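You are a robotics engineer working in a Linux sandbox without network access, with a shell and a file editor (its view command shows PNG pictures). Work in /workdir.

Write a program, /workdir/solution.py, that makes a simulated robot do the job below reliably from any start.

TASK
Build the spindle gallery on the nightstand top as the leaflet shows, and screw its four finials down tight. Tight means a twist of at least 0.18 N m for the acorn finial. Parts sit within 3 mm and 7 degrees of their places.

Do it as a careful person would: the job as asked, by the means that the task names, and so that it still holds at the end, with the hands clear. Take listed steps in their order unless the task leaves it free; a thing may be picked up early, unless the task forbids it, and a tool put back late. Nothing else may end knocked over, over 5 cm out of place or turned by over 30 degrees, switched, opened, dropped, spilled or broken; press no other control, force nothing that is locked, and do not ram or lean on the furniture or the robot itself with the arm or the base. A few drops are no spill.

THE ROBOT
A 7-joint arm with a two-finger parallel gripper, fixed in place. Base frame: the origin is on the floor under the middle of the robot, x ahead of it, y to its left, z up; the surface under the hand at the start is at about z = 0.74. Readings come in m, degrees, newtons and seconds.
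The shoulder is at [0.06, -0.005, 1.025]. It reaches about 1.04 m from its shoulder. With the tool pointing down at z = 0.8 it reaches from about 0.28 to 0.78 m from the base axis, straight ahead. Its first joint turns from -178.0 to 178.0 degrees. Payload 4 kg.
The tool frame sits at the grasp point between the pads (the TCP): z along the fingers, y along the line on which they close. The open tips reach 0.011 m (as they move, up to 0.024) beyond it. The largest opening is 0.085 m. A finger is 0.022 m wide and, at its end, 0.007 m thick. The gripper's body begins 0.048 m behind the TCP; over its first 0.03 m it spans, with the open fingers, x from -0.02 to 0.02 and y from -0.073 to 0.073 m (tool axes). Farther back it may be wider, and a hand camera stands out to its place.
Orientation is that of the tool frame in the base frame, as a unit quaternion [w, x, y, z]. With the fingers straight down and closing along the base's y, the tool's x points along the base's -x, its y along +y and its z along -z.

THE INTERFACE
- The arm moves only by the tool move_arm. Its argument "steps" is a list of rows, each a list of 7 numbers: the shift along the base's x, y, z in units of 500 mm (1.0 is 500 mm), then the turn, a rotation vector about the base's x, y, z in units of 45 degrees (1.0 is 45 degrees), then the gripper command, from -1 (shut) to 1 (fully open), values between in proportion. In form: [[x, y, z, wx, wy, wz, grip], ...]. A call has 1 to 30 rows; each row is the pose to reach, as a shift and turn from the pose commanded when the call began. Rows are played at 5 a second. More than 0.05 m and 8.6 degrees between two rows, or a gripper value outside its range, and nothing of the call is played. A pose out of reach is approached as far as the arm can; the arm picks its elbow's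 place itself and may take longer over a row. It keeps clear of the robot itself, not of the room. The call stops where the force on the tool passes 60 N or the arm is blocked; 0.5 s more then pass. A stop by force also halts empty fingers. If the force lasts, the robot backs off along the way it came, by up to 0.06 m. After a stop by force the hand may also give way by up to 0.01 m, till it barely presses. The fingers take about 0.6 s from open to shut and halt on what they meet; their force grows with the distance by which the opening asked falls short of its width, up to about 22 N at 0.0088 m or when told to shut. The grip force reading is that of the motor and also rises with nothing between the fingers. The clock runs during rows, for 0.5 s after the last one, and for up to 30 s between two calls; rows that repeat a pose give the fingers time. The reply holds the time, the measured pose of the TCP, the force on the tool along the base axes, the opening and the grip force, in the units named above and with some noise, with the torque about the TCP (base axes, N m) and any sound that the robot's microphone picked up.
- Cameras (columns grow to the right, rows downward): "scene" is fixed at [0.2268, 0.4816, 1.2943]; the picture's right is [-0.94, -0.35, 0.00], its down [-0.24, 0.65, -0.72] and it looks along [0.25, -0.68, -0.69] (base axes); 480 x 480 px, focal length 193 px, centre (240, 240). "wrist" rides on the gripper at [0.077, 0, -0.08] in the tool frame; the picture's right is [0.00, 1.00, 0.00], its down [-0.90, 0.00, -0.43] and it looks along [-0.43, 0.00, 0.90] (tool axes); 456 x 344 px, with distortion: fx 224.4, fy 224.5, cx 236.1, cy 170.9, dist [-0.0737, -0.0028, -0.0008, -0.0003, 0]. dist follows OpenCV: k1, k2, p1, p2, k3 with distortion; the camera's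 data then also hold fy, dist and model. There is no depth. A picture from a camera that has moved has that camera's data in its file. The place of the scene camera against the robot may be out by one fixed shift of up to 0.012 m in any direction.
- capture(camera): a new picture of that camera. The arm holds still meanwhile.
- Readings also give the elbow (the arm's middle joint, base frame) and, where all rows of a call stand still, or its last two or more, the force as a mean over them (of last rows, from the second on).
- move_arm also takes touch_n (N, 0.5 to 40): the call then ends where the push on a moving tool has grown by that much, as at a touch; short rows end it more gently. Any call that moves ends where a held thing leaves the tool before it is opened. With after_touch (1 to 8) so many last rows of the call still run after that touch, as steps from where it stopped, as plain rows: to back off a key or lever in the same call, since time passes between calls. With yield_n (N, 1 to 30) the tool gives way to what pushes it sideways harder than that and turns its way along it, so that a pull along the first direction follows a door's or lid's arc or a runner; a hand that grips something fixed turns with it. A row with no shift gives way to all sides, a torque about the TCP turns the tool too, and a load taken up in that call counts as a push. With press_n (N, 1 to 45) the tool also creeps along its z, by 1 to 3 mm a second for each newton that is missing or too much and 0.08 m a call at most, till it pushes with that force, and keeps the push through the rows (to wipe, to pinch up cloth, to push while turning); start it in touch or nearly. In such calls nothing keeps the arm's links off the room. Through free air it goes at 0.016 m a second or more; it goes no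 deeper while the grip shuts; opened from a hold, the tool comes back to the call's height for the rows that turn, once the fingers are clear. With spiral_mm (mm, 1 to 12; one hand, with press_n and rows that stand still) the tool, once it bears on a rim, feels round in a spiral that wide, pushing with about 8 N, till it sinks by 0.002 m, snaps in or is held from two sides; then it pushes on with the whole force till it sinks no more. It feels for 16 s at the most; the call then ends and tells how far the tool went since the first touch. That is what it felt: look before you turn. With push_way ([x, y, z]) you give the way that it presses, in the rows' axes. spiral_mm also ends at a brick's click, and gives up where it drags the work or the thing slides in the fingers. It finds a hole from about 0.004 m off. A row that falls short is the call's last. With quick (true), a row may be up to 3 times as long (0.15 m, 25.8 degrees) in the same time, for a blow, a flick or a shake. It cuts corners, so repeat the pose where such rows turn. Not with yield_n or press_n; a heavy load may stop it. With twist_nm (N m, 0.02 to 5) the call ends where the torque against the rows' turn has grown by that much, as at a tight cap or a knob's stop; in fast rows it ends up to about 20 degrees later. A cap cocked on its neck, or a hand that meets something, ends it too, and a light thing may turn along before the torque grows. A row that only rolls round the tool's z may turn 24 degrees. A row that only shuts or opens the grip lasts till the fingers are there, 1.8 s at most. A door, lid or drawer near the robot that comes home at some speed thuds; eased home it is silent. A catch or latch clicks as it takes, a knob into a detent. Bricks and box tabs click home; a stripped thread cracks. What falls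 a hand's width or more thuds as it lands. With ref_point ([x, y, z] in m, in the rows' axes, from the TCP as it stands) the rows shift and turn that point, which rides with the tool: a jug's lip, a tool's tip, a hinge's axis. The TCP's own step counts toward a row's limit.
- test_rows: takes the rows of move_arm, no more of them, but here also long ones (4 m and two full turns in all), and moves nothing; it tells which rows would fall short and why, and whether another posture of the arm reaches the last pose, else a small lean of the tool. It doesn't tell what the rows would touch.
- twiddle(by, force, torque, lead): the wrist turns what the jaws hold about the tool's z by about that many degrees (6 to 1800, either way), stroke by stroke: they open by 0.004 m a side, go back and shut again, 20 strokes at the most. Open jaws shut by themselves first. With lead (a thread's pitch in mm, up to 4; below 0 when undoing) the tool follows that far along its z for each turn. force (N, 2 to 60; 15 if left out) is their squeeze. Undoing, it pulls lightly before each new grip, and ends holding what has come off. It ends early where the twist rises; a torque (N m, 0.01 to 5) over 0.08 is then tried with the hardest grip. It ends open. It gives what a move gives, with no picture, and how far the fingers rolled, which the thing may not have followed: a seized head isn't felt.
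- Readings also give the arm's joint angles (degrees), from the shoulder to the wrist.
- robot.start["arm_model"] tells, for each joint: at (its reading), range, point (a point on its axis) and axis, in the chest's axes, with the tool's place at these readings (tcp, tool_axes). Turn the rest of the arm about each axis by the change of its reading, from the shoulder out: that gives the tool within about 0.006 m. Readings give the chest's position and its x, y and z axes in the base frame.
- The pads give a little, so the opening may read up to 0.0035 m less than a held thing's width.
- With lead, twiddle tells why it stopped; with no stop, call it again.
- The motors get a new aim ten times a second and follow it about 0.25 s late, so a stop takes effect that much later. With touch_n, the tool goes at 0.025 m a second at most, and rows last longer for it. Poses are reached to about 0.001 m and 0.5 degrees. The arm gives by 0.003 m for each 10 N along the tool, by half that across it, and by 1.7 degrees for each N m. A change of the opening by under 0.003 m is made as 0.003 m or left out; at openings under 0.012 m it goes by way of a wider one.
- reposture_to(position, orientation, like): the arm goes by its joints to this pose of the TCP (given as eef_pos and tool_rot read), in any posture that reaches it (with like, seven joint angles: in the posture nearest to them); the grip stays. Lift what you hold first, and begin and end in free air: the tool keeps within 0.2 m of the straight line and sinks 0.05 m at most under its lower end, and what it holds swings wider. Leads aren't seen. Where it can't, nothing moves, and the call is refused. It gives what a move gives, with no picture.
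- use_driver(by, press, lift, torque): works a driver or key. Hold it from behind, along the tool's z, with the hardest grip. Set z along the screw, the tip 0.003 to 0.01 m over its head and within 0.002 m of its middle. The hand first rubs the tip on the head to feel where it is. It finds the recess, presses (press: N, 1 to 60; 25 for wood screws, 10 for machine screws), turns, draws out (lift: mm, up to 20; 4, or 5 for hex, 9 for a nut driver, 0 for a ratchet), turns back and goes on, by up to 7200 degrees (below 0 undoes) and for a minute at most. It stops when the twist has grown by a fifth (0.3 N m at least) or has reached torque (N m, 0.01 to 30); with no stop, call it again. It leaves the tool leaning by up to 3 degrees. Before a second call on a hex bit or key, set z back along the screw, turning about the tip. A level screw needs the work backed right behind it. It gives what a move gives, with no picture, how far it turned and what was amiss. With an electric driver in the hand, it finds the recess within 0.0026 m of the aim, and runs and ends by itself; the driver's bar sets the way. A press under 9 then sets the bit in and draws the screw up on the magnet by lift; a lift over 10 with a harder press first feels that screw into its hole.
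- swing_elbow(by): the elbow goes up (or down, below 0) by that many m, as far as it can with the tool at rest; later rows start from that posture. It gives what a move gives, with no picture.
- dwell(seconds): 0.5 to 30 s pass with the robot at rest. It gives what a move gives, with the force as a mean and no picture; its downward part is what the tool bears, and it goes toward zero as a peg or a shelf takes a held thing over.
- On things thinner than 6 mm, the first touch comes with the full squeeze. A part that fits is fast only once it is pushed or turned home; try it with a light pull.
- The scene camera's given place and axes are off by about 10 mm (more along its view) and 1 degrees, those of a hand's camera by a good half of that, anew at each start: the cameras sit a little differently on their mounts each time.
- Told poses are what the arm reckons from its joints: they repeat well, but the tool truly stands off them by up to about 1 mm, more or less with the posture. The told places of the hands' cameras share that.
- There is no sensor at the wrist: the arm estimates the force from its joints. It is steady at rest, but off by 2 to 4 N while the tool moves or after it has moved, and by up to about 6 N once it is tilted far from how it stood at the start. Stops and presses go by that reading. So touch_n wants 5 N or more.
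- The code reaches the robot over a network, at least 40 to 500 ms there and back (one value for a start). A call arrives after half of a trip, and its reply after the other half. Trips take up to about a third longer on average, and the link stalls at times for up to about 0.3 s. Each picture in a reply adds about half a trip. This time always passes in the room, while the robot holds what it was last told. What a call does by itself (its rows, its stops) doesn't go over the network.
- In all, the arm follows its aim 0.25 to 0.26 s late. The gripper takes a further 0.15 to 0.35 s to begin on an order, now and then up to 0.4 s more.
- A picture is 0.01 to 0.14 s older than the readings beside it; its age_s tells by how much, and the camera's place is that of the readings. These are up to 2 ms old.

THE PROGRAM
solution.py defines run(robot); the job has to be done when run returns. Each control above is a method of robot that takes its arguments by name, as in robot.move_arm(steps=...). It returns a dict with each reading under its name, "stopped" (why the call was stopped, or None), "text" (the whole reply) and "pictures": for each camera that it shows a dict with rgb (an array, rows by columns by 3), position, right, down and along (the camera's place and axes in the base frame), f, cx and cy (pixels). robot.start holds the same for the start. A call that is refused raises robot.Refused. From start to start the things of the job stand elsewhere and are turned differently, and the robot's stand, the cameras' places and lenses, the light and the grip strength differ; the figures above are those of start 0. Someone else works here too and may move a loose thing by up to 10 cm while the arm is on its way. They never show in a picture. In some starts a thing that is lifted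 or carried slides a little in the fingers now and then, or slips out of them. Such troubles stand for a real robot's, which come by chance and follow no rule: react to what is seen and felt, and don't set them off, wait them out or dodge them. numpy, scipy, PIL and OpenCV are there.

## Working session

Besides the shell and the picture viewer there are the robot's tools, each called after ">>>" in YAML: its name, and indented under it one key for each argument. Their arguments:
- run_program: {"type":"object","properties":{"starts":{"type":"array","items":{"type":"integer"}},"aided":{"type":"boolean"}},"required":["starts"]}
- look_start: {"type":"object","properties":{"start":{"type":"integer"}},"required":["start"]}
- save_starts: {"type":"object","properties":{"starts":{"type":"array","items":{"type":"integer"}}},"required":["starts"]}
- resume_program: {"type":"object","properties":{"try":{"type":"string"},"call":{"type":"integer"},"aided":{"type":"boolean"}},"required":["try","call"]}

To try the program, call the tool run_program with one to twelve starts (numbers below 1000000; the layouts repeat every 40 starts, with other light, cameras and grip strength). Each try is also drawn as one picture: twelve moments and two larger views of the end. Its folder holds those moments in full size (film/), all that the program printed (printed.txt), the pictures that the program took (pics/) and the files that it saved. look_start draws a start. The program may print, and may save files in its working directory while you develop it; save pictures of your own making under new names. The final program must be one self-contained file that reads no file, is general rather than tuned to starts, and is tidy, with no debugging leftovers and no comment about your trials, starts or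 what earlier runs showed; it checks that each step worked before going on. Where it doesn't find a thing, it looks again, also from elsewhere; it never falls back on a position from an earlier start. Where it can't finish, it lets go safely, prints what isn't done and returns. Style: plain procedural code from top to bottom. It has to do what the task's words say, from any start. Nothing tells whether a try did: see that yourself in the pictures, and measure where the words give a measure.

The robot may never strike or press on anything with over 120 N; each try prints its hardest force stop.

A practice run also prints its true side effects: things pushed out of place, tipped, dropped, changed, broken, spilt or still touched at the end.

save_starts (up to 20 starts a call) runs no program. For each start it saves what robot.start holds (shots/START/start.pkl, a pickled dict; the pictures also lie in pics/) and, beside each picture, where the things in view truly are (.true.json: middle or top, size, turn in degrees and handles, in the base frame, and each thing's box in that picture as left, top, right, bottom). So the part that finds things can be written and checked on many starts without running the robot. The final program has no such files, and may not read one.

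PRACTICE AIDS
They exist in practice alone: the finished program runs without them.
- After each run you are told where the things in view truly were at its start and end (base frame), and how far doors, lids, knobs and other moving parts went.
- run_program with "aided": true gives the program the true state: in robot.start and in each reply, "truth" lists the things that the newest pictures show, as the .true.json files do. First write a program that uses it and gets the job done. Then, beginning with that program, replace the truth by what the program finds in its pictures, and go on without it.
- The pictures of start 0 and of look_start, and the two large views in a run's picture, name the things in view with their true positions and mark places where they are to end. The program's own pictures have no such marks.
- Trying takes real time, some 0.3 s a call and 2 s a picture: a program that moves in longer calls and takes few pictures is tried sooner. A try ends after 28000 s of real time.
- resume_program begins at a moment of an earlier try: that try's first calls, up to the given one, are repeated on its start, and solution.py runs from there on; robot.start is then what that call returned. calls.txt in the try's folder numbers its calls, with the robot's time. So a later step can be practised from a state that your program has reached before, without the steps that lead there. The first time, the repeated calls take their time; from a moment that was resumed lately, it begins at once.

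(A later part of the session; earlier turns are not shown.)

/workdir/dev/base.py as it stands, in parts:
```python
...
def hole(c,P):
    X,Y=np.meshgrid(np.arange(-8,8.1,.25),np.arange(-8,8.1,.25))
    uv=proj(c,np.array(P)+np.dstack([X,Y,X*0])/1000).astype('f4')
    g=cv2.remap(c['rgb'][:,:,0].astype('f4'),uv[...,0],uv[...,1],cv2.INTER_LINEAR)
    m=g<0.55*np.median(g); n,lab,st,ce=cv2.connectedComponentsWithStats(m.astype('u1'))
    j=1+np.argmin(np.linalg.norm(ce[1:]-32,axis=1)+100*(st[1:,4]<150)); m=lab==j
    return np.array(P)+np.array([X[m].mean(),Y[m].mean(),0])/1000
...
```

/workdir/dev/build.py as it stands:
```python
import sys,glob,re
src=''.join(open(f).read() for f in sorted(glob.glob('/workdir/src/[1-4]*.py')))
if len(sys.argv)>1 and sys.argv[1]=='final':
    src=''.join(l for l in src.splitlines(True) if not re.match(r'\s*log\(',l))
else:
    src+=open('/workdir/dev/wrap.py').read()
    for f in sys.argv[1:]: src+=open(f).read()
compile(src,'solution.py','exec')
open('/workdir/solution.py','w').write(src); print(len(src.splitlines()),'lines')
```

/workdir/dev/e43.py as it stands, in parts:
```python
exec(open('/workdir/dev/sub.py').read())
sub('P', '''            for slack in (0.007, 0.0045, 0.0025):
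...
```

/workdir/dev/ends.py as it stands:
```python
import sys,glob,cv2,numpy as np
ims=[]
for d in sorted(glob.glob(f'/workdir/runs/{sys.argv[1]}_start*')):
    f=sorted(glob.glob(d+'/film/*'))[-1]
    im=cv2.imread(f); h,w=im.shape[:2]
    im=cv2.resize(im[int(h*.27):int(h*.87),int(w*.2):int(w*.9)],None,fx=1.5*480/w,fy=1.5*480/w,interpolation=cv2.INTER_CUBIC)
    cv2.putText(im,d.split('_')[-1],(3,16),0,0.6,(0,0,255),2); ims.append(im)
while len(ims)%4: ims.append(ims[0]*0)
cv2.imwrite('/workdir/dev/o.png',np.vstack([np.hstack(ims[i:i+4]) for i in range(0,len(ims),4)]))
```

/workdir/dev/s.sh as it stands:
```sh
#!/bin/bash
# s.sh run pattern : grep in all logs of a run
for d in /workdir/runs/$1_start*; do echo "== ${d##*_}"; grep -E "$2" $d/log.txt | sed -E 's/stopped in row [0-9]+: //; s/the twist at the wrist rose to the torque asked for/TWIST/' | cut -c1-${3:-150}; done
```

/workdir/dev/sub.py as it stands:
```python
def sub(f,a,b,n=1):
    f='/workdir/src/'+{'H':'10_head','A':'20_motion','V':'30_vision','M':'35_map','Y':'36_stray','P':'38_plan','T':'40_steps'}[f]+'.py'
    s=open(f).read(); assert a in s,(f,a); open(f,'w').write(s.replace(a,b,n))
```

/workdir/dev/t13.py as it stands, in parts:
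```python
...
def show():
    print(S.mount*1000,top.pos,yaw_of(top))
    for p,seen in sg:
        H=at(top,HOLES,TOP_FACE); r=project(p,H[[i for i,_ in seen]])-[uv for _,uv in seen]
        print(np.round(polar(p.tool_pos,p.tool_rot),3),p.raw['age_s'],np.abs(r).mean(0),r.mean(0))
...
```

```bash
cd /workdir && sed -n 1240,1665p solution.py
```

```text
        p[2] = np.clip(S.pos[2] + rise, p[2] - 0.002, p[2] + 0.003)
    settle(p, rot)
    set_opening(0.0)
    S.loose = [other for other in S.loose if other is not part]
    if abs(S.reply["opening"] - girth(held) + 0.0005) > 0.003:
        let_go(way.width)
        S.misses.append(middle(part))
        raise Trouble(f"the grip missed a {part.kind}")
    S.held = held
    held.pos = held.pos + (p - S.pos) @ S.rot * [1, 0, 1]


def take(part, held, way):
    """Looks at a part from just above, grips it and lifts it."""
    S.width = way.width
    travel(*hover(*tool_for(held, part, way.spin, way.roll), 0.04, 0.075))
    if not part.stray and not sight(S.rack if part.hole else part, [look()], least=0.45):
        part.stray = not part.hole
        raise Trouble(f"a {part.kind} is not where it was")
    for other in S.loose:
        other.pos = racked(other.hole).pos if other.hole else other.pos
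    clasp(part, held, way)
    if upright(part) and not check_held(look()) and not part.stray:
        let_go(way.width)
        raise Trouble(f"a {part.kind} was gripped at the wrong place")
    p = S.aim
    sink(p[2] + 0.012, 0.004)
    glide(*hover(p, S.aim_rot, 0.04, 0.075))


def check_held(pic):
    """Corrects where the held part sits in the fingers, from its hole. Returns False if a rail's hole should show and does not."""
    part, rail = carried(S.held, pic.tool_pos, pic.tool_rot), S.held.kind in BOXES
    if part.kind not in ROD_HOLES:
        return True
    along, height = ROD_HOLES[part.kind]
    hole = at(part, (np.sign(S.held.rot[0, 0]) * along, 0.0), height)
    for shift in (0.0, 0.006, -0.006, 0.012, -0.012, 0.018, -0.018) if rail else (0.0,):
        found = dot(pic, hole + shift * part.rot[:, 0], 0.0033, 0.004, part.rot)
        if found is not None:
            S.held.pos = S.held.pos + (found - hole) @ pic.tool_rot * [1, not rail, 1]
            return True
    return not rail or project(pic, hole)[1] < 28


def let_go(width):
    """Opens the fingers and rises. From a rail that stands on an edge they first draw back level, which tips it over."""
    if on_edge(S.aim_rot):
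        width, S.held = girth(S.held) + 0.003, None
        set_opening(width)
        glide(S.aim + 0.0016 * UP - 0.005 * unit(heading(S.aim_rot[:, 2])), step=0.001)
        glide(S.aim - 0.013 * unit(heading(S.aim_rot[:, 2])), step=0.001)
    S.held = None
    set_opening(width)
    glide(*hover(S.aim, S.aim_rot, 0.02, 0.05), step=0.008)


def put_down(place):
    """Sets the held part down on the bench or in the rack."""
    way = best_way(S.held, place, 0.012, obstacles())
    if way is None:
        raise Trouble(f"a place for a {place.kind} is out of reach")
    p, rot = tool_for(S.held, place, way.spin)
    travel(*hover(p, rot, 0.015, 0.035))
    if place.hole:
        sight(S.rack, [look()])
        place = racked(place.hole)
        feel_in("spindle", tool_for(S.held, place, way.spin)[0] - 0.002 * UP, rot)
    else:
        sink(p[2] + 0.008, 0.004, touch_n=7)
        sink(p[2] - 0.008, touch_n=5)
    let_go(way.width)
    S.loose.append(place)
    if place.hole:
        straighten(place)
    else:
        move(place, (0.0, 0.0), way.spin)


def set_down():
    """Sets the held part down at a clear place on the bench."""
    near = thing(S.held.kind, S.top.pos)
    postures = (thing, lying if near.kind in PROFILES else tipped)
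    for place in chain(*[free_places(near, posture, (0, 45, 90, 135), 16) for posture in postures]):
        way = best_way(S.held, place, 0.02, obstacles())
        if way and way.free > 0.004:
            return put_down(place)


def relocate(part, places):
    """Moves a part to the first of these places that a grip suits. Returns that place, or None."""
    S.loose = [other for other in S.loose if other is not part]
    for place in places:
        grip = choose_grip(part, place)
        if grip:
            take(part, *grip)
            put_down(place)
            return place
    S.loose.append(part)
    return None


def right_rail(rail):
    """Lays a stray rail at a clear place, and looks for the face with the spindle holes.

    Unless the rail lies on that face, it is tipped a quarter turn toward it. Returns its new place, or None.
    """
    kind, angle = rail.kind, 180 if upright(rail) else 90
    places = islice(free_places(rail, thing if upright(rail) else tipped, TURNS), 60)
    rail = relocate(rail, (place for place in places if any(side_views(place))))
    if rail is None:
        return None
    S.width = FULL_OPEN
    travel(*next(side_views(rail)))
    pic = look()
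    sight(rail, [pic], 6, 0.002)
    postures = [tipped(kind, middle(rail), yaw_of(rail) + turn, 0.0, angle) for turn in (0, 180)]
    facing, averted = sorted(postures, key=lambda posture: (camera(pic)[0] - posture.pos) @ posture.rot[:, 2])
    holes = at(facing, [(x, 0.0) for x in ((-0.045, 0.0, 0.045) if kind == "long rail" else (-0.024, 0.024))])
    shown = any(dot(pic, hole, 0.004, 0.005, facing.rot) is not None for hole in holes)
    if upright(rail) and not shown:
        return rail
    vars(rail).update(vars(facing if shown else averted))
    return relocate(rail, islice(free_places(rail, partial(tipped, angle=angle - 42), TURNS), 120))


def set_aside(part, goal):
    """Moves a part to where it can be taken to its goal. A lying one is stood up, or first laid where that can be done.

    Returns its new place, or None if there was no way.
    """
    if not choose_grip(part, part):
        return None
    if part.kind in BOXES and part.stray:
        return right_rail(part)
    if upright(part):
        return relocate(part, stands(part, goal))
    S.loose = [other for other in S.loose if other is not part]
    places, cramped = list(stands(part, goal)), may_lean(part)
    beds = list(islice(free_places(part, lying, TURNS, 20), 120))
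    handy = (bed for bed in beds if any(choose_grip(bed, place) for place in places[:9]))
    spare = beds[:12] if cramped or ground(middle(part)) else []
    return relocate(part, chain([] if cramped else places, islice(handy, 8), spare))


def pull_top(cost):
    """Pulls the top a short way by a bare rod's tip, to where the cost of its place is least. Returns whether it did."""
    others = np.vstack([cloud(part) if part.kind in PROFILES else skin(part) for part in [S.rack, S.leaflet, *S.loose]])
    others = others[flat(others - S.top.pos) < 0.26]
    least, farthest = min(beside(S.top, others), 0.006) - 0.0005, max(flat(S.top.pos - S.home), 0.045)
    tips = [at(S.top, step.xy, ROD_TIP) for step in STEPS if step.kind == "finial" and step not in S.built]
    pulls = []
    for tip, size, way in product(tips, (0.008, 0.016, 0.024, 0.032), range(0, 360, 15)):
        arm, pull = (tip - S.top.pos) * [1, 1, 0], size * unit(way)
        turn = np.cross(arm, pull)[2] / (0.096 ** 2 + arm @ arm)
        moved = thing("top", S.top.pos + pull - turn * np.cross(UP, arm), yaw_of(S.top) + math.degrees(turn))
        if radius(tip) < rod_reach() and flat(moved.pos - S.home) < farthest and beside(moved, others) > least:
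            pulls.append((cost(moved) + 0.15 * flat(moved.pos - S.home) + 0.02 * abs(turn), tip, pull, moved))
    _, tip, pull, moved = min(pulls, key=lambda choice: choice[0], default=(0, None, None, S.top))
    if cost(moved) > cost(S.top) - 0.001:
        return False
    yaw = min((heading(pull) + 90, heading(pull) - 90), key=lambda a: abs(wrap(a - azimuth(tip))))
    p, rot = tip + 0.018 * UP, orientation(yaw)
    S.width = 0.022
    travel(*hover(p, rot, 0.02, 0.05))
    if glide(p, rot, 0.003, touch_n=6):
        set_opening(0.0)
        glide(p + pull, rot, 0.002, touch_n=25)
        S.top.pos, S.top.rot = moved.pos, moved.rot
    let_go(0.022)
    survey()
    return True


def make_room(part):
    """Clears the way for the fingers round a part, by moving a neighbour or else the top. Returns whether anything was moved."""
    for other in [other for other in S.loose if other is not part and not other.hole and not other.stray]:
        if flat(skin(other) - middle(part)).min() < 0.06:
            if set_aside(other, goal_of(next(step for step in STEPS if step.kind == other.kind))):
                return True
    hemmed = not part.hole and not over(S.top, middle(part)) and beside(S.top, skin(part)) < 0.012
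    return hemmed and pull_top(lambda top: -min(beside(top, skin(part)), 0.022))


def check_spindles():
    """After something has fallen, makes sure that the spindles that no rail holds yet still stand upright."""
    rails = [goal_of(step) for step in S.built if step.kind in BOXES]
    free = [step for step in S.built if step.kind == "spindle" and not any(over(rail, goal_of(step).pos) for rail in rails)]
    sight(S.top, close_views(S.top.pos), 6)
    fallen = [step for step in free if not in_its_hole(goal_of(step))]
    S.built, S.shaken = [step for step in S.built if step not in fallen], bool(fallen)
    if fallen:
        raise Trouble("a spindle no longer stands in its hole")


def fetch(step):
    """Picks up a part for a step. A stray part waits till last, unless it is on the top or close by it."""
    kind, goal = step.kind, goal_of(step)
    S.margin = 0.0005
    for _ in range(8):
        parts = sorted((part for part in S.loose if part.kind == kind), key=lambda part: (part.stray, radius(part.pos)))
        if not parts:
            raise Trouble(f"no {kind} is to be found")
        parts = [part for part in parts if part.stray and over(S.top, middle(part), 0.05) and choose_grip(part, part)] or parts
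        for part in (part for part in parts if not part.stray):
            grip = (kind != "short rail" or find_notch(part)) and choose_grip(part, goal, STEEPEST[kind])
            if grip:
                if kind in BOXES and S.shaken:
                    check_spindles()
                return take(part, *grip)
        part = inspect(parts[0]) if parts[0].stray else parts[0]
        if part is not parts[0] and not part.stray or set_aside(part, goal) or make_room(part):
            continue
        if S.margin < 0:
            break
        S.margin = -0.004
    raise Trouble(f"no grip suits a {kind}")


# ---------------------------------------------------------------- building

PROBES = [(0.0, 0.0)] + [size * unit(a)[:2] for size, apart in ((0.0012, 60), (0.0023, 36)) for a in range(0, 360, apart)]


def line_up(step):
    """Brings the held part over the top and measures the top from there. Returns the way down to the part's place."""
    kind, xy, entry = step.kind, step.xy, ENTRIES[step.kind]
    outward = yaw_of(S.top) + heading(np.sign(xy)) if xy in RODS else None
    way = best_way(S.held, goal_of(step), entry + 0.012, obstacles(), facing=outward)
    if way is None:
        raise Trouble(f"a {kind}'s place is out of reach")
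    above, rot = hover(*tool_for(S.held, goal_of(step), way.spin), entry + 0.012, entry + 0.03)
    eye = (above + rot @ CAMERA_PLACE - S.top.pos) @ S.top.rot
    inset = {"long rail": (0.003, 0.04), "short rail": (0.04, 0.003)}.get(kind, (0.002, 0.002))
    corner = at(S.top, np.sign(eye[:2]) * (np.array(BOXES["top"][:2]) / 2 - inset))
    high = np.r_[(corner - rot @ CAMERA_PLACE)[:2], max(above[2], S.bench + 0.15)]
    back = high - 0.06 * unit(heading(rot[:, 0])) + 0.015 * UP
    pics = []
    for view in (above, high, back) if kind == "spindle" else (high, above, back):
        if view is above or reachable(view, rot) and room(view, rot, S.reply["opening"], obstacles(), S.held) > 0.01:
            travel(view, rot)
            pics.append(look())
            if sight(S.top, pics, most=0.0006):
                check_held(pics[-1])
                glide(np.r_[above[:2], S.aim[2]], rot)
                return way
    raise Trouble("the nightstand top does not show where it was")


def feel_in(kind, p, rot):
    """Feels for the rod or the hole round p until the held part goes on.

    The part may have slid down in the fingers, so where the way in is short, a touch well beside it tells the rim's height.
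    """
    rim, drop = p[2] + ENTRIES[kind], 0.003 if kind == "finial" else 0.004
    for probe in [(0.0, 0.0), (0.0, 0.0065)] * (ENTRIES[kind] < 0.02) + PROBES:
        settle(np.r_[p[:2] + spun(heading(rot[:, 1]) - 90)[:2, :2] @ probe, S.aim[2]], rot)
        sink(rim - (0.0095 if ENTRIES[kind] < 0.02 else 0.006), touch_n=6)
        if S.pos[2] < rim - drop:
            return
        rim = max(rim, S.pos[2])
        sink(max(rim + 0.003, S.pos[2] + 0.009), 0.005)
    raise Trouble(f"a {kind} does not go on")


def press_home(kind, p):
    """Slides the held part down its rods to the seat at p; where a rail catches, works it on with small shifts."""
    sink(p[2] + 0.008, 0.003, touch_n=8)
    centre = S.aim
    for shift in PROBES[:7:2] if kind in BOXES else PROBES[:1]:
        glide(np.r_[centre[:2] + 0.6 * np.array(shift), S.aim[2]])
        sink(p[2] - 0.007, touch_n=14 if kind in BOXES else 7)
        if S.pos[2] < p[2] + 0.0018:
            return
        sink(S.aim[2] + 0.002)


def twist(by, force, torque):
    """Turns what stands between the fingers. Returns whether its twist rose to the torque."""
    note(S.robot.twiddle(by=by, force=force, torque=torque, lead=1.0))
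    S.aim, S.aim_rot, S.width = S.pos, S.rot, S.reply["opening"]
    return "torque" in (S.reply["stopped"] or "")


def screw_down(seat):
    """Turns the finial down its rod. Returns whether it is proved tight, by a twist that rises again within a few degrees.

    The fingers may slide on it before the highest torque, so the proof steps down toward the one that is asked.
    """
    S.held = None
    for _ in range(2):
        for by in (900, 900, 500):
            if twist(by, 15, 0.25):
                break
        for torque in (0.25, 0.23, 0.21, 0.2, 0.2, 0.19):
            settle(seat, S.aim_rot)
            if twist(45, 22, torque) and S.reply["fingers rolled"] < 20:
                return True
    return False


def draw_near():
    """Pulls the top closer until the upright hand reaches all four rods."""
    for _ in range(6):
        if radius(at(S.top, RODS)).max() < rod_reach():
            return
        if not pull_top(lambda top: max(radius(at(top, RODS)).max(), rod_reach() - 0.005)):
            break
    raise Trouble("the far rods stay out of reach")


def fasten(step, way):
    """Brings the held part, which is on its rods or in its hole, down to its seat and lets it go."""
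    p = tool_for(S.held, goal_of(step), way.spin)[0]
    if step.kind == "finial":
        if screw_down(np.r_[S.aim[:2], p[2]]):
            S.tight.append(step)
        return let_go(S.width)
    if step.kind != "spindle":
        press_home(step.kind, p)
    let_go(way.width)


def put_in(step):
    """Puts the held part in its place. One that slips out right there is left for the check by touch."""
    try:
        way = line_up(step)
        feel_in(step.kind, *tool_for(S.held, goal_of(step), way.spin))
        fasten(step, way)
    except Trouble as trouble:
        if S.held or flat(S.pos - goal_of(step).pos) > 0.12:
            raise
        print(f"Trouble: {trouble}.")
        sink(S.aim[2] + 0.03, 0.01)


def check(step):
    """Feels whether a part is in its seat. One that stands too high is gripped again, and screwed on or else lifted off."""
    for attempt in range(3):
        part = goal_of(step)
        excess = too_high(part)
        if part.kind == "spindle" and abs(excess) > 0.0025:
            straighten(part)
            excess = too_high(part)
        if excess < -0.003:
            note_fall(part.kind)
            raise Trouble(f"a {part.kind} is not in its place")
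        if excess < 0.0025 and (part.kind != "finial" or step in S.tight or attempt):
            return
        if part.kind in BOXES:
            note_fall(part.kind)
        part.pos[2] += max(excess, 0.0)
        grip = choose_grip(part, goal_of(step), STEEPEST[part.kind])
        if grip is None:
            break
        S.width = grip[1].width
        travel(*hover(*tool_for(grip[0], part, grip[1].spin, grip[1].roll), 0.04, 0.075))
        clasp(part, *grip)
        if part.kind != "finial":
            sink(S.aim[2] + ENTRIES[part.kind] + 0.012, 0.003, touch_n=15)
            break
        fasten(step, grip[1])
    raise Trouble(f"a {step.kind} does not go down to its seat")


def recover(regrip):
    """Looks the bench over after a mishap. A spindle may have stayed in the rack, and a held part may need a new grip."""
    taken, S.taken = S.taken, None
    if taken and taken.hole and not S.held:
        S.loose = [part for part in S.loose if part.hole != taken.hole]
        if in_its_hole(taken):
            S.loose.append(taken)
    survey()
    if S.held and (regrip or S.shaken and S.held.kind in BOXES):
        set_down()


def build():
    """Does the steps in their order. After a mishap it goes on with the first one that is not done."""
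    mishaps, upset = [], False
    while len(S.built) < len(STEPS):
        step = next(step for step in STEPS if step not in S.built)
        attempt = mishaps.count(step)
        if attempt == 10:
            raise Trouble(f"a {step.kind} could not be put in its place")
        try:
            if upset:
                recover(attempt % 2 == 0)
            if not S.held:
                if step.kind == "finial":
                    draw_near()
                fetch(step)
            put_in(step)
            check(step)
            S.built.append(step)
            S.taken, upset = None, False
        except Exception as trouble:
            print(f"Trouble: {trouble}.")
            mishaps.append(step)
            upset = True


def withdraw():
    """Sets down what is still held, and takes the hand clear."""
    try:
        if S.held:
            set_down()
        travel(*pose_of([0.4, azimuth(S.pos), S.bench + 0.33, 0, 0, 0]))
    except Exception as trouble:
        print(f"Trouble: {trouble}.")


def run(robot):
    wake(robot)
    try:
        find_top()
        survey()
        build()
    except Exception as trouble:
        print(f"Stopped: {trouble}.")
    withdraw()
    for step in STEPS:
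        if step not in S.built:
            print(f"Not done: the {step.kind} at {step.xy} on the top.")
        elif step.kind == "finial" and step not in S.tight:
            print(f"Not proved tight: the finial at {step.xy} on the top.")
```

```bash
cd /workdir && python3 - <<'E'
exec(open('/workdir/dev/sub.py').read())
sub('T','''    """Corrects where the held part sits in the fingers, from its hole. Returns False if a rail's hole should show and does not."""''','''    """Corrects where the held part sits in the fingers, from its hole. Returns False if a rail's hole fails to show."""''')
E
cat dev/t54.py; cat dev/slip.py; python3 dev/build.py final && python3 dev/lint.py 130; python3 dev/build.py; cp -r src dev/src_v6
```

```text
exec(open('/workdir/dev/off.py').read())
p=get('048_start113',357); S.surface=pics_of('048_start113')[357]['surface']
print([(q.kind,middle(q)*1000,yaw_of(q)) for q in S.loose], S.leaflet.pos, yaw_of(S.leaflet))
part=lying('finial',np.array([0.6617,0.5372]),0)
t=[t for t in p.truth if 'finial' in t['name']]; print(t)
sheet([draw(get('048_start113',i),[part,S.leaflet],1.5) for i in (352,353,354)],3)

# practice only: opens the fingers for a moment during a carry, and logs the truth
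import random
_SLIP = dict(rng=None, due=None, seen=None, count=0, rate={'post': 0.5, 'spindle': 0.35, 'long rail': 1.0, 'short rail': 0.5, 'finial': 0.5}, used=set())
_NAME={'corner post':'post','turned spindle':'spindle','acorn finial':'finial','long rail':'long rail','short rail':'short rail'}
_play0 = _Robot.__getattr__
def _getattr(self, name):
    call = _play0(self, name)
    def move_arm(**k):
        D = _SLIP
        if D['rng'] is None: D['rng'] = random.Random(int(self.start['joint angles'][0] * 1000 + self.start['eef_pos'][0] * 1e6 + self.start['pictures']['scene']['rgb'].sum()))
        if S.held is not None and D['seen'] is not S.held:
            D['seen'], D['due'] = S.held, None
            if len(S.built) not in D['used'] and not any(missing(c) for c in COUNTS) and not any(q.stray for q in S.loose) and not S.taken.stray and D['rng'].random() < D['rate'][S.held.kind]:
                D['due'] = S.reply['clock'] + D['rng'].uniform(2.0, 6.5)
            D['used'].add(len(S.built))
        if S.held is not None and D['due'] and 'touch_n' not in k:
            rows = k['steps']; i = max(int((D['due'] - S.reply['clock']) * 5) - 2, 0)
            if i < len(rows):
                rows = rows[:i + 4]
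                for r in rows[i:]: r[6] = 2 * (girth(S.held) + 0.012) / FULL_OPEN - 1
                r = call(steps=rows); D['due'] = None
                r = call(steps=[[0, 0, 0, 0, 0, 0, -1]] * 2); r['stopped'] = 'the held thing left the tool'
                log('INJECT', S.held.kind, len(S.built))
                return r
        return call(**k)
    return move_arm if name == 'move_arm' else call
_Robot.__getattr__ = _getattr
_take_stock = take_stock
def take_stock(pics, least):
    _take_stock(pics, least)
    T = {}
    for e in _PICS[-len(pics):]:
        for t in e['truth'] or []:
            if t['name'] in _NAME: T[(t['name'], tuple(np.round(t['centre'], 3)))] = t
    for t in T.values():
        if not any(q.kind == _NAME[t['name']] and not q.stray and flat(middle(q) - t['centre']) < 0.004 for q in known()) or t['tilt'] > 5:
            log('truth', _NAME[t['name']], np.array(t['centre']) * 1000, t['yaw'], t['tilt'])
1665 lines
unused top ['run']
dups []
S only stored set()
1746 lines
```

>>> run_program:
  starts: [55,56,57,59,61,62,63,64,65,66,67,68]

```text
start 55: the program ran to its end; ended at 1903 s after 593 calls; force stops 0; side effects: none; picture: runs/049_start55/film.png
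truly, at the start (base frame, m): nightstand top middle [0.539, 0.276, 0.787], turned -75.0 degrees; corner post middle [0.477, -0.165, 0.765], turned -72.0 degrees; corner post middle [0.359, -0.191, 0.765], turned -170.0 degrees; corner post middle [0.424, 0.05, 0.765], turned -37.0 degrees; corner post middle [0.722, -0.004, 0.765], turned -79.0 degrees; turned spindle middle [0.395, 0.57, 0.783], turned -90.0 degrees; turned spindle middle [0.395, 0.525, 0.783], turned -90.0 degrees; turned spindle middle [0.395, 0.48, 0.783], turned -90.0 degrees; turned spindle middle [0.44, 0.57, 0.783], turned -90.0 degrees; turned spindle middle [0.44, 0.525, 0.783], turned -90.0 degrees; turned spindle middle [0.44, 0.48, 0.783], turned -90.0 degrees; turned spindle middle [0.485, 0.57, 0.783], turned -90.0 degrees; turned spindle middle [0.485, 0.525, 0.783], turned -90.0 degrees; turned spindle middle [0.485, 0.48, 0.783], turned -90.0 degrees; long rail middle [0.348, 0.071, 0.748], turned 77.0 degrees; short rail middle [0.584, 0.034, 0.748], turned 0.0 degrees
truly, at the end (base frame, m): nightstand top middle [0.539, 0.276, 0.787], turned -75.0 degrees; corner post middle [0.435, 0.388, 0.783], turned 89.0 degrees; corner post middle [0.574, 0.425, 0.783], turned -55.0 degrees; corner post middle [0.504, 0.127, 0.783], turned 160.0 degrees; turned spindle middle [0.527, 0.413, 0.783], turned -95.0 degrees; turned spindle middle [0.608, 0.295, 0.783], turned -84.0 degrees; turned spindle middle [0.585, 0.382, 0.783], turned -74.0 degrees; turned spindle middle [0.632, 0.208, 0.783], turned -74.0 degrees; turned spindle middle [0.597, 0.338, 0.783], turned -84.0 degrees; turned spindle middle [0.481, 0.401, 0.783], turned -92.0 degrees; turned spindle middle [0.62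, 0.251, 0.783], turned -85.0 degrees; long rail middle [0.609, 0.295, 0.816], turned 105.0 degrees; short rail middle [0.574, 0.146, 0.816], turned 15.0 degrees; short rail middle [0.504, 0.407, 0.816], turned 15.0 degrees; acorn finial middle [0.434, 0.388, 0.839], turned -115.0 degrees; acorn finial middle [0.573, 0.425, 0.839], turned 157.0 degrees
20 built; 0 troubles; [c593 p79] END 1902.9 cpu 31

start 56: the program ran to its end; ended at 1972 s after 607 calls; force stops 0; side effects: none; picture: runs/049_start56/film.png
truly, at the start (base frame, m): nightstand top middle [0.457, 0.23, 0.787], turned -90.0 degrees; corner post middle [0.305, -0.014, 0.765], turned -113.0 degrees; corner post middle [0.321, -0.068, 0.765], turned -51.0 degrees; corner post middle [0.382, -0.099, 0.765], turned 29.0 degrees; corner post middle [0.46, -0.08, 0.765], turned 141.0 degrees; turned spindle middle [0.345, 0.57, 0.783], turned -90.0 degrees; turned spindle middle [0.345, 0.525, 0.783], turned -90.0 degrees; turned spindle middle [0.345, 0.48, 0.783], turned -90.0 degrees; turned spindle middle [0.39, 0.48, 0.783], turned -90.0 degrees; turned spindle middle [0.435, 0.48, 0.783], turned -90.0 degrees; long rail middle [0.306, 0.276, 0.748], turned -89.0 degrees; short rail middle [0.473, 0.031, 0.748], turned -4.0 degrees; short rail middle [0.478, -0.025, 0.748], turned -1.0 degrees; acorn finial middle [0.593, 0.138, 0.755], turned 145.0 degrees; acorn finial middle [0.335, -0.259, 0.755], turned -81.0 degrees; acorn finial middle [0.473, -0.228, 0.755], turned -161.0 degrees
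truly, at the end (base frame, m): nightstand top middle [0.453, 0.232, 0.787], turned -91.0 degrees; corner post middle [0.384, 0.368, 0.783], turned 169.0 degrees; corner post middle [0.379, 0.099, 0.783], turned 5.0 degrees; turned spindle middle [0.48, 0.367, 0.783], turned -100.0 degrees; turned spindle middle [0.432, 0.367, 0.783], turned -100.0 degrees; long rail middle [0.525, 0.231, 0.816], turned -91.0 degrees; short rail middle [0.456, 0.367, 0.816], turned -1.0 degrees; short rail middle [0.451, 0.097, 0.816], turned -1.0 degrees; acorn finial middle [0.379, 0.098, 0.839], turned -65.0 degrees; acorn finial middle [0.528, 0.366, 0.839], turned -26.0 degrees; acorn finial middle [0.523, 0.096, 0.839], turned 156.0 degrees; acorn finial middle [0.384, 0.368, 0.839], turned -89.0 degrees; leaflet middle [0.771, 0.219, 0.873], turned -78.0 degrees
20 built; 0 troubles; [c607 p79] END 1971.5 cpu 31

start 57: the program ran to its end; ended at 2138 s after 705 calls; force stops 0; side effects: none; picture: runs/049_start57/film.png
truly, at the start (base frame, m): nightstand top middle [0.301, 0.527, 0.787], turned 144.0 degrees; corner post middle [0.556, 0.172, 0.765], turned -100.0 degrees; corner post middle [0.515, 0.118, 0.765], turned -73.0 degrees; corner post middle [0.563, 0.418, 0.765], turned -121.0 degrees; corner post middle [0.617, 0.174, 0.765], turned -27.0 degrees; turned spindle middle [-0.018, 0.647, 0.783], turned -45.0 degrees; turned spindle middle [0.014, 0.615, 0.783], turned -45.0 degrees; turned spindle middle [0.046, 0.583, 0.783], turned -45.0 degrees; turned spindle middle [0.014, 0.679, 0.783], turned -45.0 degrees; turned spindle middle [0.046, 0.647, 0.783], turned -45.0 degrees; turned spindle middle [0.078, 0.615, 0.783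], turned -45.0 degrees; turned spindle middle [0.046, 0.711, 0.783], turned -45.0 degrees; turned spindle middle [0.078, 0.679, 0.783], turned -45.0 degrees; turned spindle middle [0.109, 0.647, 0.783], turned -45.0 degrees; long rail middle [0.252, 0.329, 0.748], turned -47.0 degrees; short rail middle [0.417, 0.34, 0.748], turned 36.0 degrees
truly, at the end (base frame, m): nightstand top middle [0.302, 0.525, 0.787], turned 144.0 degrees; corner post middle [0.454, 0.503, 0.783], turned -39.0 degrees; turned spindle middle [0.397, 0.426, 0.783], turned -86.0 degrees; turned spindle middle [0.425, 0.464, 0.783], turned -77.0 degrees; long rail middle [0.259, 0.467, 0.816], turned -37.0 degrees; short rail middle [0.193, 0.605, 0.816], turned -126.0 degrees; short rail middle [0.411, 0.445, 0.816], turned -126.0 degrees; acorn finial middle [0.151, 0.547, 0.839], turned 90.0 degrees; acorn finial middle [0.236, 0.663, 0.839], turned -24.0 degrees; acorn finial middle [0.453, 0.503, 0.839], turned -107.0 degrees; acorn finial middle [0.368, 0.387, 0.839], turned 46.0 degrees
Trouble: a short rail does not go on.
20 built; 2 troubles; [c705 p91] END 2137.7 cpu 34.7

start 59: the program ran to its end; ended at 1974 s after 639 calls; force stops 0; side effects: none; picture: runs/049_start59/film.png
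truly, at the start (base frame, m): nightstand top middle [0.361, 0.515, 0.787], turned -58.0 degrees; corner post middle [0.54, 0.179, 0.765], turned -82.0 degrees; corner post middle [0.773, 0.176, 0.765], turned 158.0 degrees; corner post middle [0.647, 0.097, 0.765], turned -178.0 degrees; corner post middle [0.614, 0.052, 0.765], turned -172.0 degrees; turned spindle middle [0.053, 0.647, 0.783], turned -45.0 degrees; turned spindle middle [0.085, 0.615, 0.783], turned -45.0 degrees; turned spindle middle [0.116, 0.583, 0.783], turned -45.0 degrees; turned spindle middle [0.085, 0.679, 0.783], turned -45.0 degrees; turned spindle middle [0.116, 0.647, 0.783], turned -45.0 degrees; turned spindle middle [0.148, 0.615, 0.783], turned -45.0 degrees; turned spindle middle [0.116, 0.711, 0.783], turned -45.0 degrees; turned spindle middle [0.148, 0.679, 0.783], turned -45.0 degrees; turned spindle middle [0.18, 0.647, 0.783], turned -45.0 degrees; long rail middle [0.242, 0.404, 0.748], turned -41.0 degrees; short rail middle [0.491, 0.348, 0.748], turned 37.0 degrees
truly, at the end (base frame, m): nightstand top middle [0.359, 0.484, 0.787], turned -59.0 degrees; corner post middle [0.35, 0.638, 0.783], turned -27.0 degrees; corner post middle [0.368, 0.332, 0.783], turned 34.0 degrees; corner post middle [0.227, 0.562, 0.783], turned -30.0 degrees; turned spindle middle [0.444, 0.484, 0.783], turned -68.0 degrees; turned spindle middle [0.397, 0.56, 0.783], turned -58.0 degrees; turned spindle middle [0.374, 0.599, 0.783], turned -48.0 degrees; turned spindle middle [0.268, 0.587, 0.783], turned -59.0 degrees; turned spindle middle [0.468, 0.445, 0.783], turned -48.0 degrees; turned spindle middle [0.421, 0.522, 0.783], turned -58.0 degrees; turned spindle middle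 [0.309, 0.612, 0.783], turned -59.0 degrees; long rail middle [0.421, 0.522, 0.816], turned -59.0 degrees; short rail middle [0.289, 0.6, 0.816], turned 32.0 degrees; short rail middle [0.43, 0.369, 0.816], turned 32.0 degrees; acorn finial middle [0.491, 0.407, 0.839], turned 157.0 degrees; acorn finial middle [0.368, 0.332, 0.839], turned -32.0 degrees
20 built; 0 troubles; [c639 p93] END 1973.6 cpu 34.6

start 61: the program ran to its end; ended at 3327 s after 1227 calls; force stops 0; side effects: none; picture: runs/049_start61/film.png
truly, at the start (base frame, m): nightstand top middle [0.364, 0.421, 0.787], turned -45.0 degrees; corner post middle [0.563, 0.306, 0.765], turned 91.0 degrees; corner post middle [0.609, 0.327, 0.765], turned 85.0 degrees; corner post middle [0.447, 0.079, 0.765], turned -4.0 degrees; corner post middle [0.586, 0.252, 0.765], turned 17.0 degrees; turned spindle middle [0.053, 0.576, 0.783], turned -45.0 degrees; turned spindle middle [0.085, 0.545, 0.783], turned -45.0 degrees; turned spindle middle [0.085, 0.608, 0.783], turned -45.0 degrees; turned spindle middle [0.116, 0.576, 0.783], turned -45.0 degrees; turned spindle middle [0.116, 0.64, 0.783], turned -45.0 degrees; turned spindle middle [0.148, 0.608, 0.783], turned -45.0 degrees; long rail middle [0.247, 0.333, 0.748], turned 125.0 degrees; short rail middle [0.513, 0.142, 0.748], turned 138.0 degrees; short rail middle [0.78, 0.151, 0.748], turned 0.0 degrees; acorn finial middle [0.645, 0.171, 0.755], turned 59.0 degrees; acorn finial middle [0.402, 0.172, 0.755], turned -24.0 degrees
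truly, at the end (base frame, m): nightstand top middle [0.363, 0.42, 0.787], turned -45.0 degrees; corner post middle [0.217, 0.465, 0.783], turned -128.0 degrees; corner post middle [0.319, 0.567, 0.783], turned 70.0 degrees; turned spindle middle [0.446, 0.439, 0.783], turned -54.0 degrees; turned spindle middle [0.383, 0.503, 0.783], turned -46.0 degrees; turned spindle middle [0.351, 0.535, 0.783], turned -35.0 degrees; turned spindle middle [0.285, 0.533, 0.783], turned -66.0 degrees; turned spindle middle [0.478, 0.408, 0.783], turned -135.0 degrees; turned spindle middle [0.414, 0.471, 0.783], turned -56.0 degrees; turned spindle middle [0.251, 0.499, 0.783], turned -67.0 degrees; long rail middle [0.414, 0.471, 0.816], turned -45.0 degrees; short rail middle [0.268, 0.516, 0.816], turned 45.0 degrees; short rail middle [0.459, 0.325, 0.816], turned 45.0 degrees; acorn finial middle [0.217, 0.465, 0.839], turned -111.0 degrees; acorn finial middle [0.319, 0.567, 0.839], turned 11.0 degrees; acorn finial middle [0.408, 0.274, 0.839], turned -168.0 degrees
Trouble: a spindle slipped out of the fingers.
Trouble: a spindle is not in its place.
Trouble: a spindle slipped out of the fingers.
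Trouble: a spindle is not in its place.
Trouble: the grip missed a spindle.
Trouble: the grip missed a spindle.
Trouble: the grip missed a spindle.
20 built; 7 troubles; [c1227 p223] END 3326.5 cpu 106.2

start 62: the program ran to its end; ended at 2190 s after 782 calls; force stops 0; side effects: none; picture: runs/049_start62/film.png
truly, at the start (base frame, m): nightstand top middle [0.336, 0.575, 0.787], turned 143.0 degrees; corner post middle [0.501, 0.235, 0.765], turned -153.0 degrees; corner post middle [0.325, 0.375, 0.765], turned -175.0 degrees; corner post middle [0.556, 0.496, 0.765], turned -160.0 degrees; corner post middle [0.528, 0.163, 0.765], turned -77.0 degrees; turned spindle middle [0.017, 0.682, 0.783], turned -45.0 degrees; turned spindle middle [0.049, 0.651, 0.783], turned -45.0 degrees; turned spindle middle [0.081, 0.619, 0.783], turned -45.0 degrees; turned spindle middle [0.049, 0.714, 0.783], turned -45.0 degrees; turned spindle middle [0.081, 0.682, 0.783], turned -45.0 degrees; turned spindle middle [0.113, 0.651, 0.783], turned -45.0 degrees; turned spindle middle [0.081, 0.746, 0.783], turned -45.0 degrees; turned spindle middle [0.113, 0.714, 0.783], turned -45.0 degrees; turned spindle middle [0.145, 0.682, 0.783], turned -45.0 degrees; long rail middle [0.205, 0.416, 0.748], turned -43.0 degrees; short rail middle [0.458, 0.417, 0.748], turned 43.0 degrees
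truly, at the end (base frame, m): nightstand top middle [0.342, 0.547, 0.787], turned 149.0 degrees; corner post middle [0.495, 0.54, 0.783], turned 119.0 degrees; corner post middle [0.421, 0.416, 0.783], turned 49.0 degrees; corner post middle [0.189, 0.555, 0.783], turned 98.0 degrees; turned spindle middle [0.47, 0.498, 0.783], turned -76.0 degrees; turned spindle middle [0.446, 0.457, 0.783], turned -71.0 degrees; long rail middle [0.305, 0.485, 0.816], turned -31.0 degrees; short rail middle [0.226, 0.616, 0.816], turned -121.0 degrees; short rail middle [0.458, 0.478, 0.816], turned -121.0 degrees; acorn finial middle [0.495, 0.539, 0.839], turned -164.0 degrees; acorn finial middle [0.263, 0.678, 0.839], turned 112.0 degrees; acorn finial middle [0.189, 0.554, 0.839], turned -143.0 degrees; acorn finial middle [0.421, 0.416, 0.839], turned 66.0 degrees
Trouble: a post slipped out of the fingers.
Trouble: the grip missed a post.
20 built; 2 troubles; [c782 p137] END 2190.3 cpu 51.5

start 63: the program ran to its end; ended at 2248 s after 739 calls; force stops 0; side effects: none; picture: runs/049_start63/film.png
truly, at the start (base frame, m): nightstand top middle [0.539, 0.174, 0.787], turned 92.0 degrees; corner post middle [0.465, -0.253, 0.765], turned -25.0 degrees; corner post middle [0.41, -0.042, 0.765], turned -45.0 degrees; corner post middle [0.514, -0.036, 0.765], turned -10.0 degrees; corner post middle [0.504, -0.09, 0.765], turned 156.0 degrees; turned spindle middle [0.395, 0.52, 0.783], turned -90.0 degrees; turned spindle middle [0.395, 0.475, 0.783], turned -90.0 degrees; turned spindle middle [0.395, 0.43, 0.783], turned -90.0 degrees; turned spindle middle [0.44, 0.52, 0.783], turned -90.0 degrees; turned spindle middle [0.44,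 0.475, 0.783], turned -90.0 degrees; turned spindle middle [0.44, 0.43, 0.783], turned -90.0 degrees; turned spindle middle [0.485, 0.52, 0.783], turned -90.0 degrees; turned spindle middle [0.485, 0.475, 0.783], turned -90.0 degrees; turned spindle middle [0.485, 0.43, 0.783], turned -90.0 degrees; long rail middle [0.387, 0.169, 0.748], turned -97.0 degrees; short rail middle [0.616, -0.09, 0.748], turned -112.0 degrees
truly, at the end (base frame, m): nightstand top middle [0.536, 0.173, 0.787], turned 91.0 degrees; corner post middle [0.605, 0.31, 0.783], turned 53.0 degrees; corner post middle [0.612, 0.039, 0.783], turned -44.0 degrees; turned spindle middle [0.515, 0.037, 0.783], turned -138.0 degrees; turned spindle middle [0.564, 0.039, 0.783], turned -138.0 degrees; long rail middle [0.464, 0.171, 0.816], turned -89.0 degrees; short rail middle [0.533, 0.308, 0.816], turned -178.0 degrees; short rail middle [0.54, 0.038, 0.816], turned -179.0 degrees; acorn finial middle [0.605, 0.309, 0.839], turned 150.0 degrees; acorn finial middle [0.461, 0.306, 0.839], turned 174.0 degrees; acorn finial middle [0.467, 0.036, 0.839], turned 103.0 degrees; acorn finial middle [0.611, 0.039, 0.839], turned 40.0 degrees
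Trouble: a short rail slipped out of the fingers.
Trouble: the grip missed a finial.
20 built; 2 troubles; [c739 p111] END 2248.0 cpu 42.8

start 64: the program ran to its end; ended at 2160 s after 709 calls; force stops 0; side effects: none; picture: runs/049_start64/film.png
truly, at the start (base frame, m): nightstand top middle [0.406, 0.48, 0.787], turned -67.0 degrees; corner post middle [0.785, 0.272, 0.765], turned -101.0 degrees; corner post middle [0.523, 0.291, 0.765], turned 83.0 degrees; corner post middle [0.715, 0.462, 0.765], turned 46.0 degrees; corner post middle [0.372, 0.25, 0.765], turned 163.0 degrees; turned spindle middle [0.088, 0.612, 0.783], turned -45.0 degrees; turned spindle middle [0.12, 0.58, 0.783], turned -45.0 degrees; turned spindle middle [0.152, 0.548, 0.783], turned -45.0 degrees; turned spindle middle [0.12, 0.643, 0.783], turned -45.0 degrees; turned spindle middle [0.152, 0.612, 0.783], turned -45.0 degrees; turned spindle middle [0.184, 0.58, 0.783], turned -45.0 degrees; turned spindle middle [0.152, 0.675, 0.783], turned -45.0 degrees; turned spindle middle [0.184, 0.643, 0.783], turned -45.0 degrees; turned spindle middle [0.216, 0.612, 0.783], turned -45.0 degrees; long rail middle [0.094, 0.538, 0.748], turned 133.0 degrees; short rail middle [0.563, 0.2, 0.748], turned 41.0 degrees
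truly, at the end (base frame, m): nightstand top middle [0.405, 0.454, 0.787], turned -67.0 degrees; corner post middle [0.286, 0.55, 0.783], turned 44.0 degrees; corner post middle [0.392, 0.301, 0.783], turned -11.0 degrees; turned spindle middle [0.489, 0.441, 0.783], turned -67.0 degrees; turned spindle middle [0.454, 0.524, 0.783], turned -68.0 degrees; turned spindle middle [0.436, 0.566, 0.783], turned -57.0 degrees; turned spindle middle [0.33, 0.569, 0.783], turned -68.0 degrees; turned spindle middle [0.507, 0.4, 0.783], turned -57.0 degrees; turned spindle middle [0.472, 0.483, 0.783], turned -67.0 degrees; turned spindle middle [0.374, 0.588, 0.783], turned -68.0 degrees; long rail middle [0.472, 0.483, 0.816], turned -67.0 degrees; short rail middle [0.352, 0.579, 0.816], turned 23.0 degrees; short rail middle [0.459, 0.33, 0.816], turned 23.0 degrees; acorn finial middle [0.392, 0.302, 0.839], turned 22.0 degrees; acorn finial middle [0.525, 0.359, 0.839], turned 62.0 degrees; acorn finial middle [0.286, 0.55, 0.839], turned 19.0 degrees
Trouble: a post slipped out of the fingers.
Trouble: a post is not in its place.
Trouble: something is in the way at a long rail.
20 built; 3 troubles; [c709 p115] END 2160.3 cpu 44.5

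start 65: the program ran to its end; ended at 2066 s after 628 calls; force stops 0; side effects: none; picture: runs/049_start65/film.png
truly, at the start (base frame, m): nightstand top middle [0.556, 0.216, 0.787], turned 95.0 degrees; corner post middle [0.6, -0.318, 0.765], turned -10.0 degrees; corner post middle [0.532, -0.044, 0.765], turned 75.0 degrees; corner post middle [0.57, -0.102, 0.765], turned -85.0 degrees; corner post middle [0.387, -0.049, 0.765], turned 170.0 degrees; turned spindle middle [0.395, 0.52, 0.783], turned -90.0 degrees; turned spindle middle [0.395, 0.475, 0.783], turned -90.0 degrees; turned spindle middle [0.44, 0.52, 0.783], turned -90.0 degrees; turned spindle middle [0.44, 0.475, 0.783], turned -90.0 degrees; turned spindle middle [0.44, 0.43, 0.783], turned -90.0 degrees; turned spindle middle [0.485, 0.52, 0.783], turned -90.0 degrees; turned spindle middle [0.485, 0.475, 0.783], turned -90.0 degrees; turned spindle middle [0.485, 0.43, 0.783], turned -90.0 degrees; long rail middle [0.355, 0.235, 0.748], turned -90.0 degrees; short rail middle [0.481, 0.007, 0.748], turned 8.0 degrees; short rail middle [0.46, -0.118, 0.748], turned -6.0 degrees
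truly, at the end (base frame, m): nightstand top middle [0.555, 0.215, 0.787], turned 95.0 degrees; corner post middle [0.616, 0.356, 0.783], turned 64.0 degrees; corner post middle [0.472, 0.344, 0.783], turned -140.0 degrees; corner post middle [0.639, 0.087, 0.783], turned -119.0 degrees; turned spindle middle [0.543, 0.079, 0.783], turned -134.0 degrees; turned spindle middle [0.591, 0.083, 0.783], turned -135.0 degrees; long rail middle [0.484, 0.209, 0.816], turned -85.0 degrees; short rail middle [0.544, 0.35, 0.816], turned -175.0 degrees; short rail middle [0.567, 0.08, 0.816], turned -175.0 degrees; acorn finial middle [0.615, 0.356, 0.839], turned -14.0 degrees; acorn finial middle [0.639, 0.087, 0.839], turned 175.0 degrees; acorn finial middle [0.472, 0.344, 0.839], turned -150.0 degrees; acorn finial middle [0.495, 0.075, 0.839], turned 164.0 degrees
20 built; 0 troubles; [c628 p84] END 2065.7 cpu 34.5

start 66: the program ran to its end; ended at 2094 s after 592 calls; force stops 0; side effects: none; picture: runs/049_start66/film.png
truly, at the start (base frame, m): nightstand top middle [0.462, 0.188, 0.787], turned -84.0 degrees; corner post middle [0.383, -0.253, 0.765], turned 116.0 degrees; corner post middle [0.5, -0.224, 0.765], turned -59.0 degrees; corner post middle [0.377, -0.339, 0.765], turned 71.0 degrees; corner post middle [0.507, -0.342, 0.765], turned 30.0 degrees; turned spindle middle [0.345, 0.47, 0.783], turned -90.0 degrees; turned spindle middle [0.345, 0.425, 0.783], turned -90.0 degrees; turned spindle middle [0.345, 0.38, 0.783], turned -90.0 degrees; turned spindle middle [0.39, 0.47, 0.783], turned -90.0 degrees; turned spindle middle [0.39, 0.425, 0.783], turned -90.0 degrees; turned spindle middle [0.39, 0.38, 0.783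], turned -90.0 degrees; turned spindle middle [0.435, 0.47, 0.783], turned -90.0 degrees; turned spindle middle [0.435, 0.425, 0.783], turned -90.0 degrees; turned spindle middle [0.435, 0.38, 0.783], turned -90.0 degrees; long rail middle [0.294, 0.142, 0.748], turned 87.0 degrees; short rail middle [0.575, -0.15, 0.748], turned -74.0 degrees
truly, at the end (base frame, m): nightstand top middle [0.461, 0.189, 0.787], turned -85.0 degrees; corner post middle [0.378, 0.317, 0.783], turned 99.0 degrees; corner post middle [0.545, 0.06, 0.783], turned 70.0 degrees; corner post middle [0.401, 0.048, 0.783], turned -66.0 degrees; turned spindle middle [0.473, 0.326, 0.783], turned -103.0 degrees; turned spindle middle [0.425, 0.321, 0.783], turned -94.0 degrees; long rail middle [0.533, 0.195, 0.816], turned 95.0 degrees; short rail middle [0.473, 0.055, 0.816], turned 5.0 degrees; short rail middle [0.45, 0.324, 0.816], turned 5.0 degrees; acorn finial middle [0.401, 0.048, 0.839], turned -160.0 degrees; acorn finial middle [0.544, 0.061, 0.839], turned -85.0 degrees; acorn finial middle [0.377, 0.317, 0.839], turned 129.0 degrees; acorn finial middle [0.521, 0.33, 0.839], turned 8.0 degrees; leaflet middle [0.751, 0.13, 0.873], turned -89.0 degrees
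20 built; 0 troubles; [c592 p79] END 2093.8 cpu 31.7

start 67: the program ran to its end; ended at 1927 s after 632 calls; force stops 0; side effects: none; picture: runs/049_start67/film.png
truly, at the start (base frame, m): nightstand top middle [0.296, 0.559, 0.787], turned -45.0 degrees; corner post middle [0.58, 0.407, 0.765], turned 158.0 degrees; corner post middle [0.571, 0.306, 0.765], turned 137.0 degrees; corner post middle [0.463, 0.181, 0.765], turned -48.0 degrees; corner post middle [0.609, 0.239, 0.765], turned -116.0 degrees; turned spindle middle [0.017, 0.682, 0.783], turned -45.0 degrees; turned spindle middle [0.049, 0.651, 0.783], turned -45.0 degrees; turned spindle middle [0.081, 0.619, 0.783], turned -45.0 degrees; turned spindle middle [0.049, 0.714, 0.783], turned -45.0 degrees; turned spindle middle [0.081, 0.682, 0.783], turned -45.0 degrees; turned spindle middle [0.113, 0.651, 0.783], turned -45.0 degrees; turned spindle middle [0.081, 0.746, 0.783], turned -45.0 degrees; turned spindle middle [0.113, 0.714, 0.783], turned -45.0 degrees; turned spindle middle [0.145, 0.682, 0.783], turned -45.0 degrees; long rail middle [0.21, 0.441, 0.748], turned 127.0 degrees; short rail middle [0.47, 0.364, 0.748], turned 41.0 degrees
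truly, at the end (base frame, m): nightstand top middle [0.291, 0.539, 0.787], turned -40.0 degrees; corner post middle [0.234, 0.682, 0.783], turned 15.0 degrees; corner post middle [0.141, 0.572, 0.783], turned 39.0 degrees; turned spindle middle [0.406, 0.536, 0.783], turned -39.0 degrees; turned spindle middle [0.303, 0.624, 0.783], turned -49.0 degrees; turned spindle middle [0.268, 0.653, 0.783], turned -31.0 degrees; turned spindle middle [0.172, 0.609, 0.783], turned -59.0 degrees; turned spindle middle [0.372, 0.565, 0.783], turned -41.0 degrees; turned spindle middle [0.337, 0.594, 0.783], turned -51.0 degrees; turned spindle middle [0.203, 0.645, 0.783], turned -51.0 degrees; long rail middle [0.337, 0.595, 0.816], turned 140.0 degrees; short rail middle [0.187, 0.627, 0.816], turned 50.0 degrees; short rail middle [0.394, 0.452, 0.816], turned 50.0 degrees; acorn finial middle [0.347, 0.397, 0.839], turned -106.0 degrees; acorn finial middle [0.141, 0.572, 0.839], turned 126.0 degrees; acorn finial middle [0.234, 0.682, 0.839], turned -123.0 degrees
20 built; 0 troubles; [c632 p90] END 1926.8 cpu 35

start 68: the program ran to its end; ended at 1938 s after 619 calls; force stops 0; side effects: none; picture: runs/049_start68/film.png
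truly, at the start (base frame, m): nightstand top middle [0.511, 0.165, 0.787], turned 92.0 degrees; corner post middle [0.363, 0.036, 0.765], turned 130.0 degrees; corner post middle [0.37, -0.224, 0.765], turned -54.0 degrees; corner post middle [0.673, -0.228, 0.765], turned 28.0 degrees; corner post middle [0.484, -0.056, 0.765], turned -62.0 degrees; turned spindle middle [0.345, 0.47, 0.783], turned -90.0 degrees; turned spindle middle [0.345, 0.425, 0.783], turned -90.0 degrees; turned spindle middle [0.345, 0.38, 0.783], turned -90.0 degrees; turned spindle middle [0.39, 0.47, 0.783], turned -90.0 degrees; turned spindle middle [0.39, 0.425, 0.783], turned -90.0 degrees; turned spindle middle [0.39, 0.38, 0.783], turned -90.0 degrees; turned spindle middle [0.435, 0.47, 0.783], turned -90.0 degrees; turned spindle middle [0.435, 0.425, 0.783], turned -90.0 degrees; turned spindle middle [0.435, 0.38, 0.783], turned -90.0 degrees; long rail middle [0.289, 0.212, 0.748], turned -87.0 degrees; short rail middle [0.572, -0.185, 0.748], turned -129.0 degrees
truly, at the end (base frame, m): nightstand top middle [0.511, 0.166, 0.787], turned 92.0 degrees; corner post middle [0.445, 0.027, 0.783], turned -17.0 degrees; corner post middle [0.578, 0.303, 0.783], turned 85.0 degrees; corner post middle [0.589, 0.034, 0.783], turned -98.0 degrees; turned spindle middle [0.492, 0.03, 0.783], turned -137.0 degrees; turned spindle middle [0.541, 0.031, 0.783], turned -137.0 degrees; long rail middle [0.439, 0.163, 0.816], turned -88.0 degrees; short rail middle [0.506, 0.3, 0.816], turned -178.0 degrees; short rail middle [0.516, 0.031, 0.816], turned -178.0 degrees; acorn finial middle [0.578, 0.303, 0.839], turned 123.0 degrees; acorn finial middle [0.588, 0.033, 0.839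], turned -130.0 degrees; acorn finial middle [0.434, 0.298, 0.839], turned 21.0 degrees; acorn finial middle [0.444, 0.028, 0.839], turned 10.0 degrees; leaflet middle [0.734, 0.14, 0.873], turned -88.0 degrees
20 built; 0 troubles; [c619 p79] END 1938.0 cpu 32.2
```

```bash
cd /workdir; python3 dev/ends.py 049; dev/s.sh 049 "in hand.*rail|TROUBLE|LOST" | cut -c1-200 | head -120
```

```text
== start55
== start56
== start57
[c508 p64] TROUBLE in put_in a short rail does not go on
[c508 p64] TROUBLE a short rail does not go on 
== start59
== start61
[c277 p46] LOST spindle [284.76 531.42 911.8 ] 0 557.9
[c277 p46] TROUBLE in put_in a spindle slipped out of the fingers
[c294 p46] TROUBLE a spindle is not in its place 
[c364 p61] LOST spindle [238.61 514.65 925.81] 0 731.9
[c364 p61] TROUBLE in put_in a spindle slipped out of the fingers
[c381 p61] TROUBLE a spindle is not in its place 
[c516 p96] TROUBLE the grip missed a spindle 
[c659 p132] TROUBLE the grip missed a spindle 
[c727 p161] TROUBLE the grip missed a spindle 
== start62
[c122 p27] LOST post [485.94 551.59 845.83] 0.0056 245.7
[c122 p27] TROUBLE in put_in a post slipped out of the fingers
[c137 p27] TROUBLE the grip missed a post 
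== start63
[c397 p62] LOST short rail [614.62 -90.48 829.52] 0 795.1
[c397 p62] TROUBLE a short rail slipped out of the fingers 
[c684 p98] TROUBLE the grip missed a finial 
== start64
[c132 p28] LOST post [440.15 375.9  925.71] 0 281.2
[c132 p28] TROUBLE in put_in a post slipped out of the fingers
[c137 p28] TROUBLE a post is not in its place 
[c426 p72] TROUBLE something is in the way at a long rail 
== start65
== start66
== start67
== start68
```

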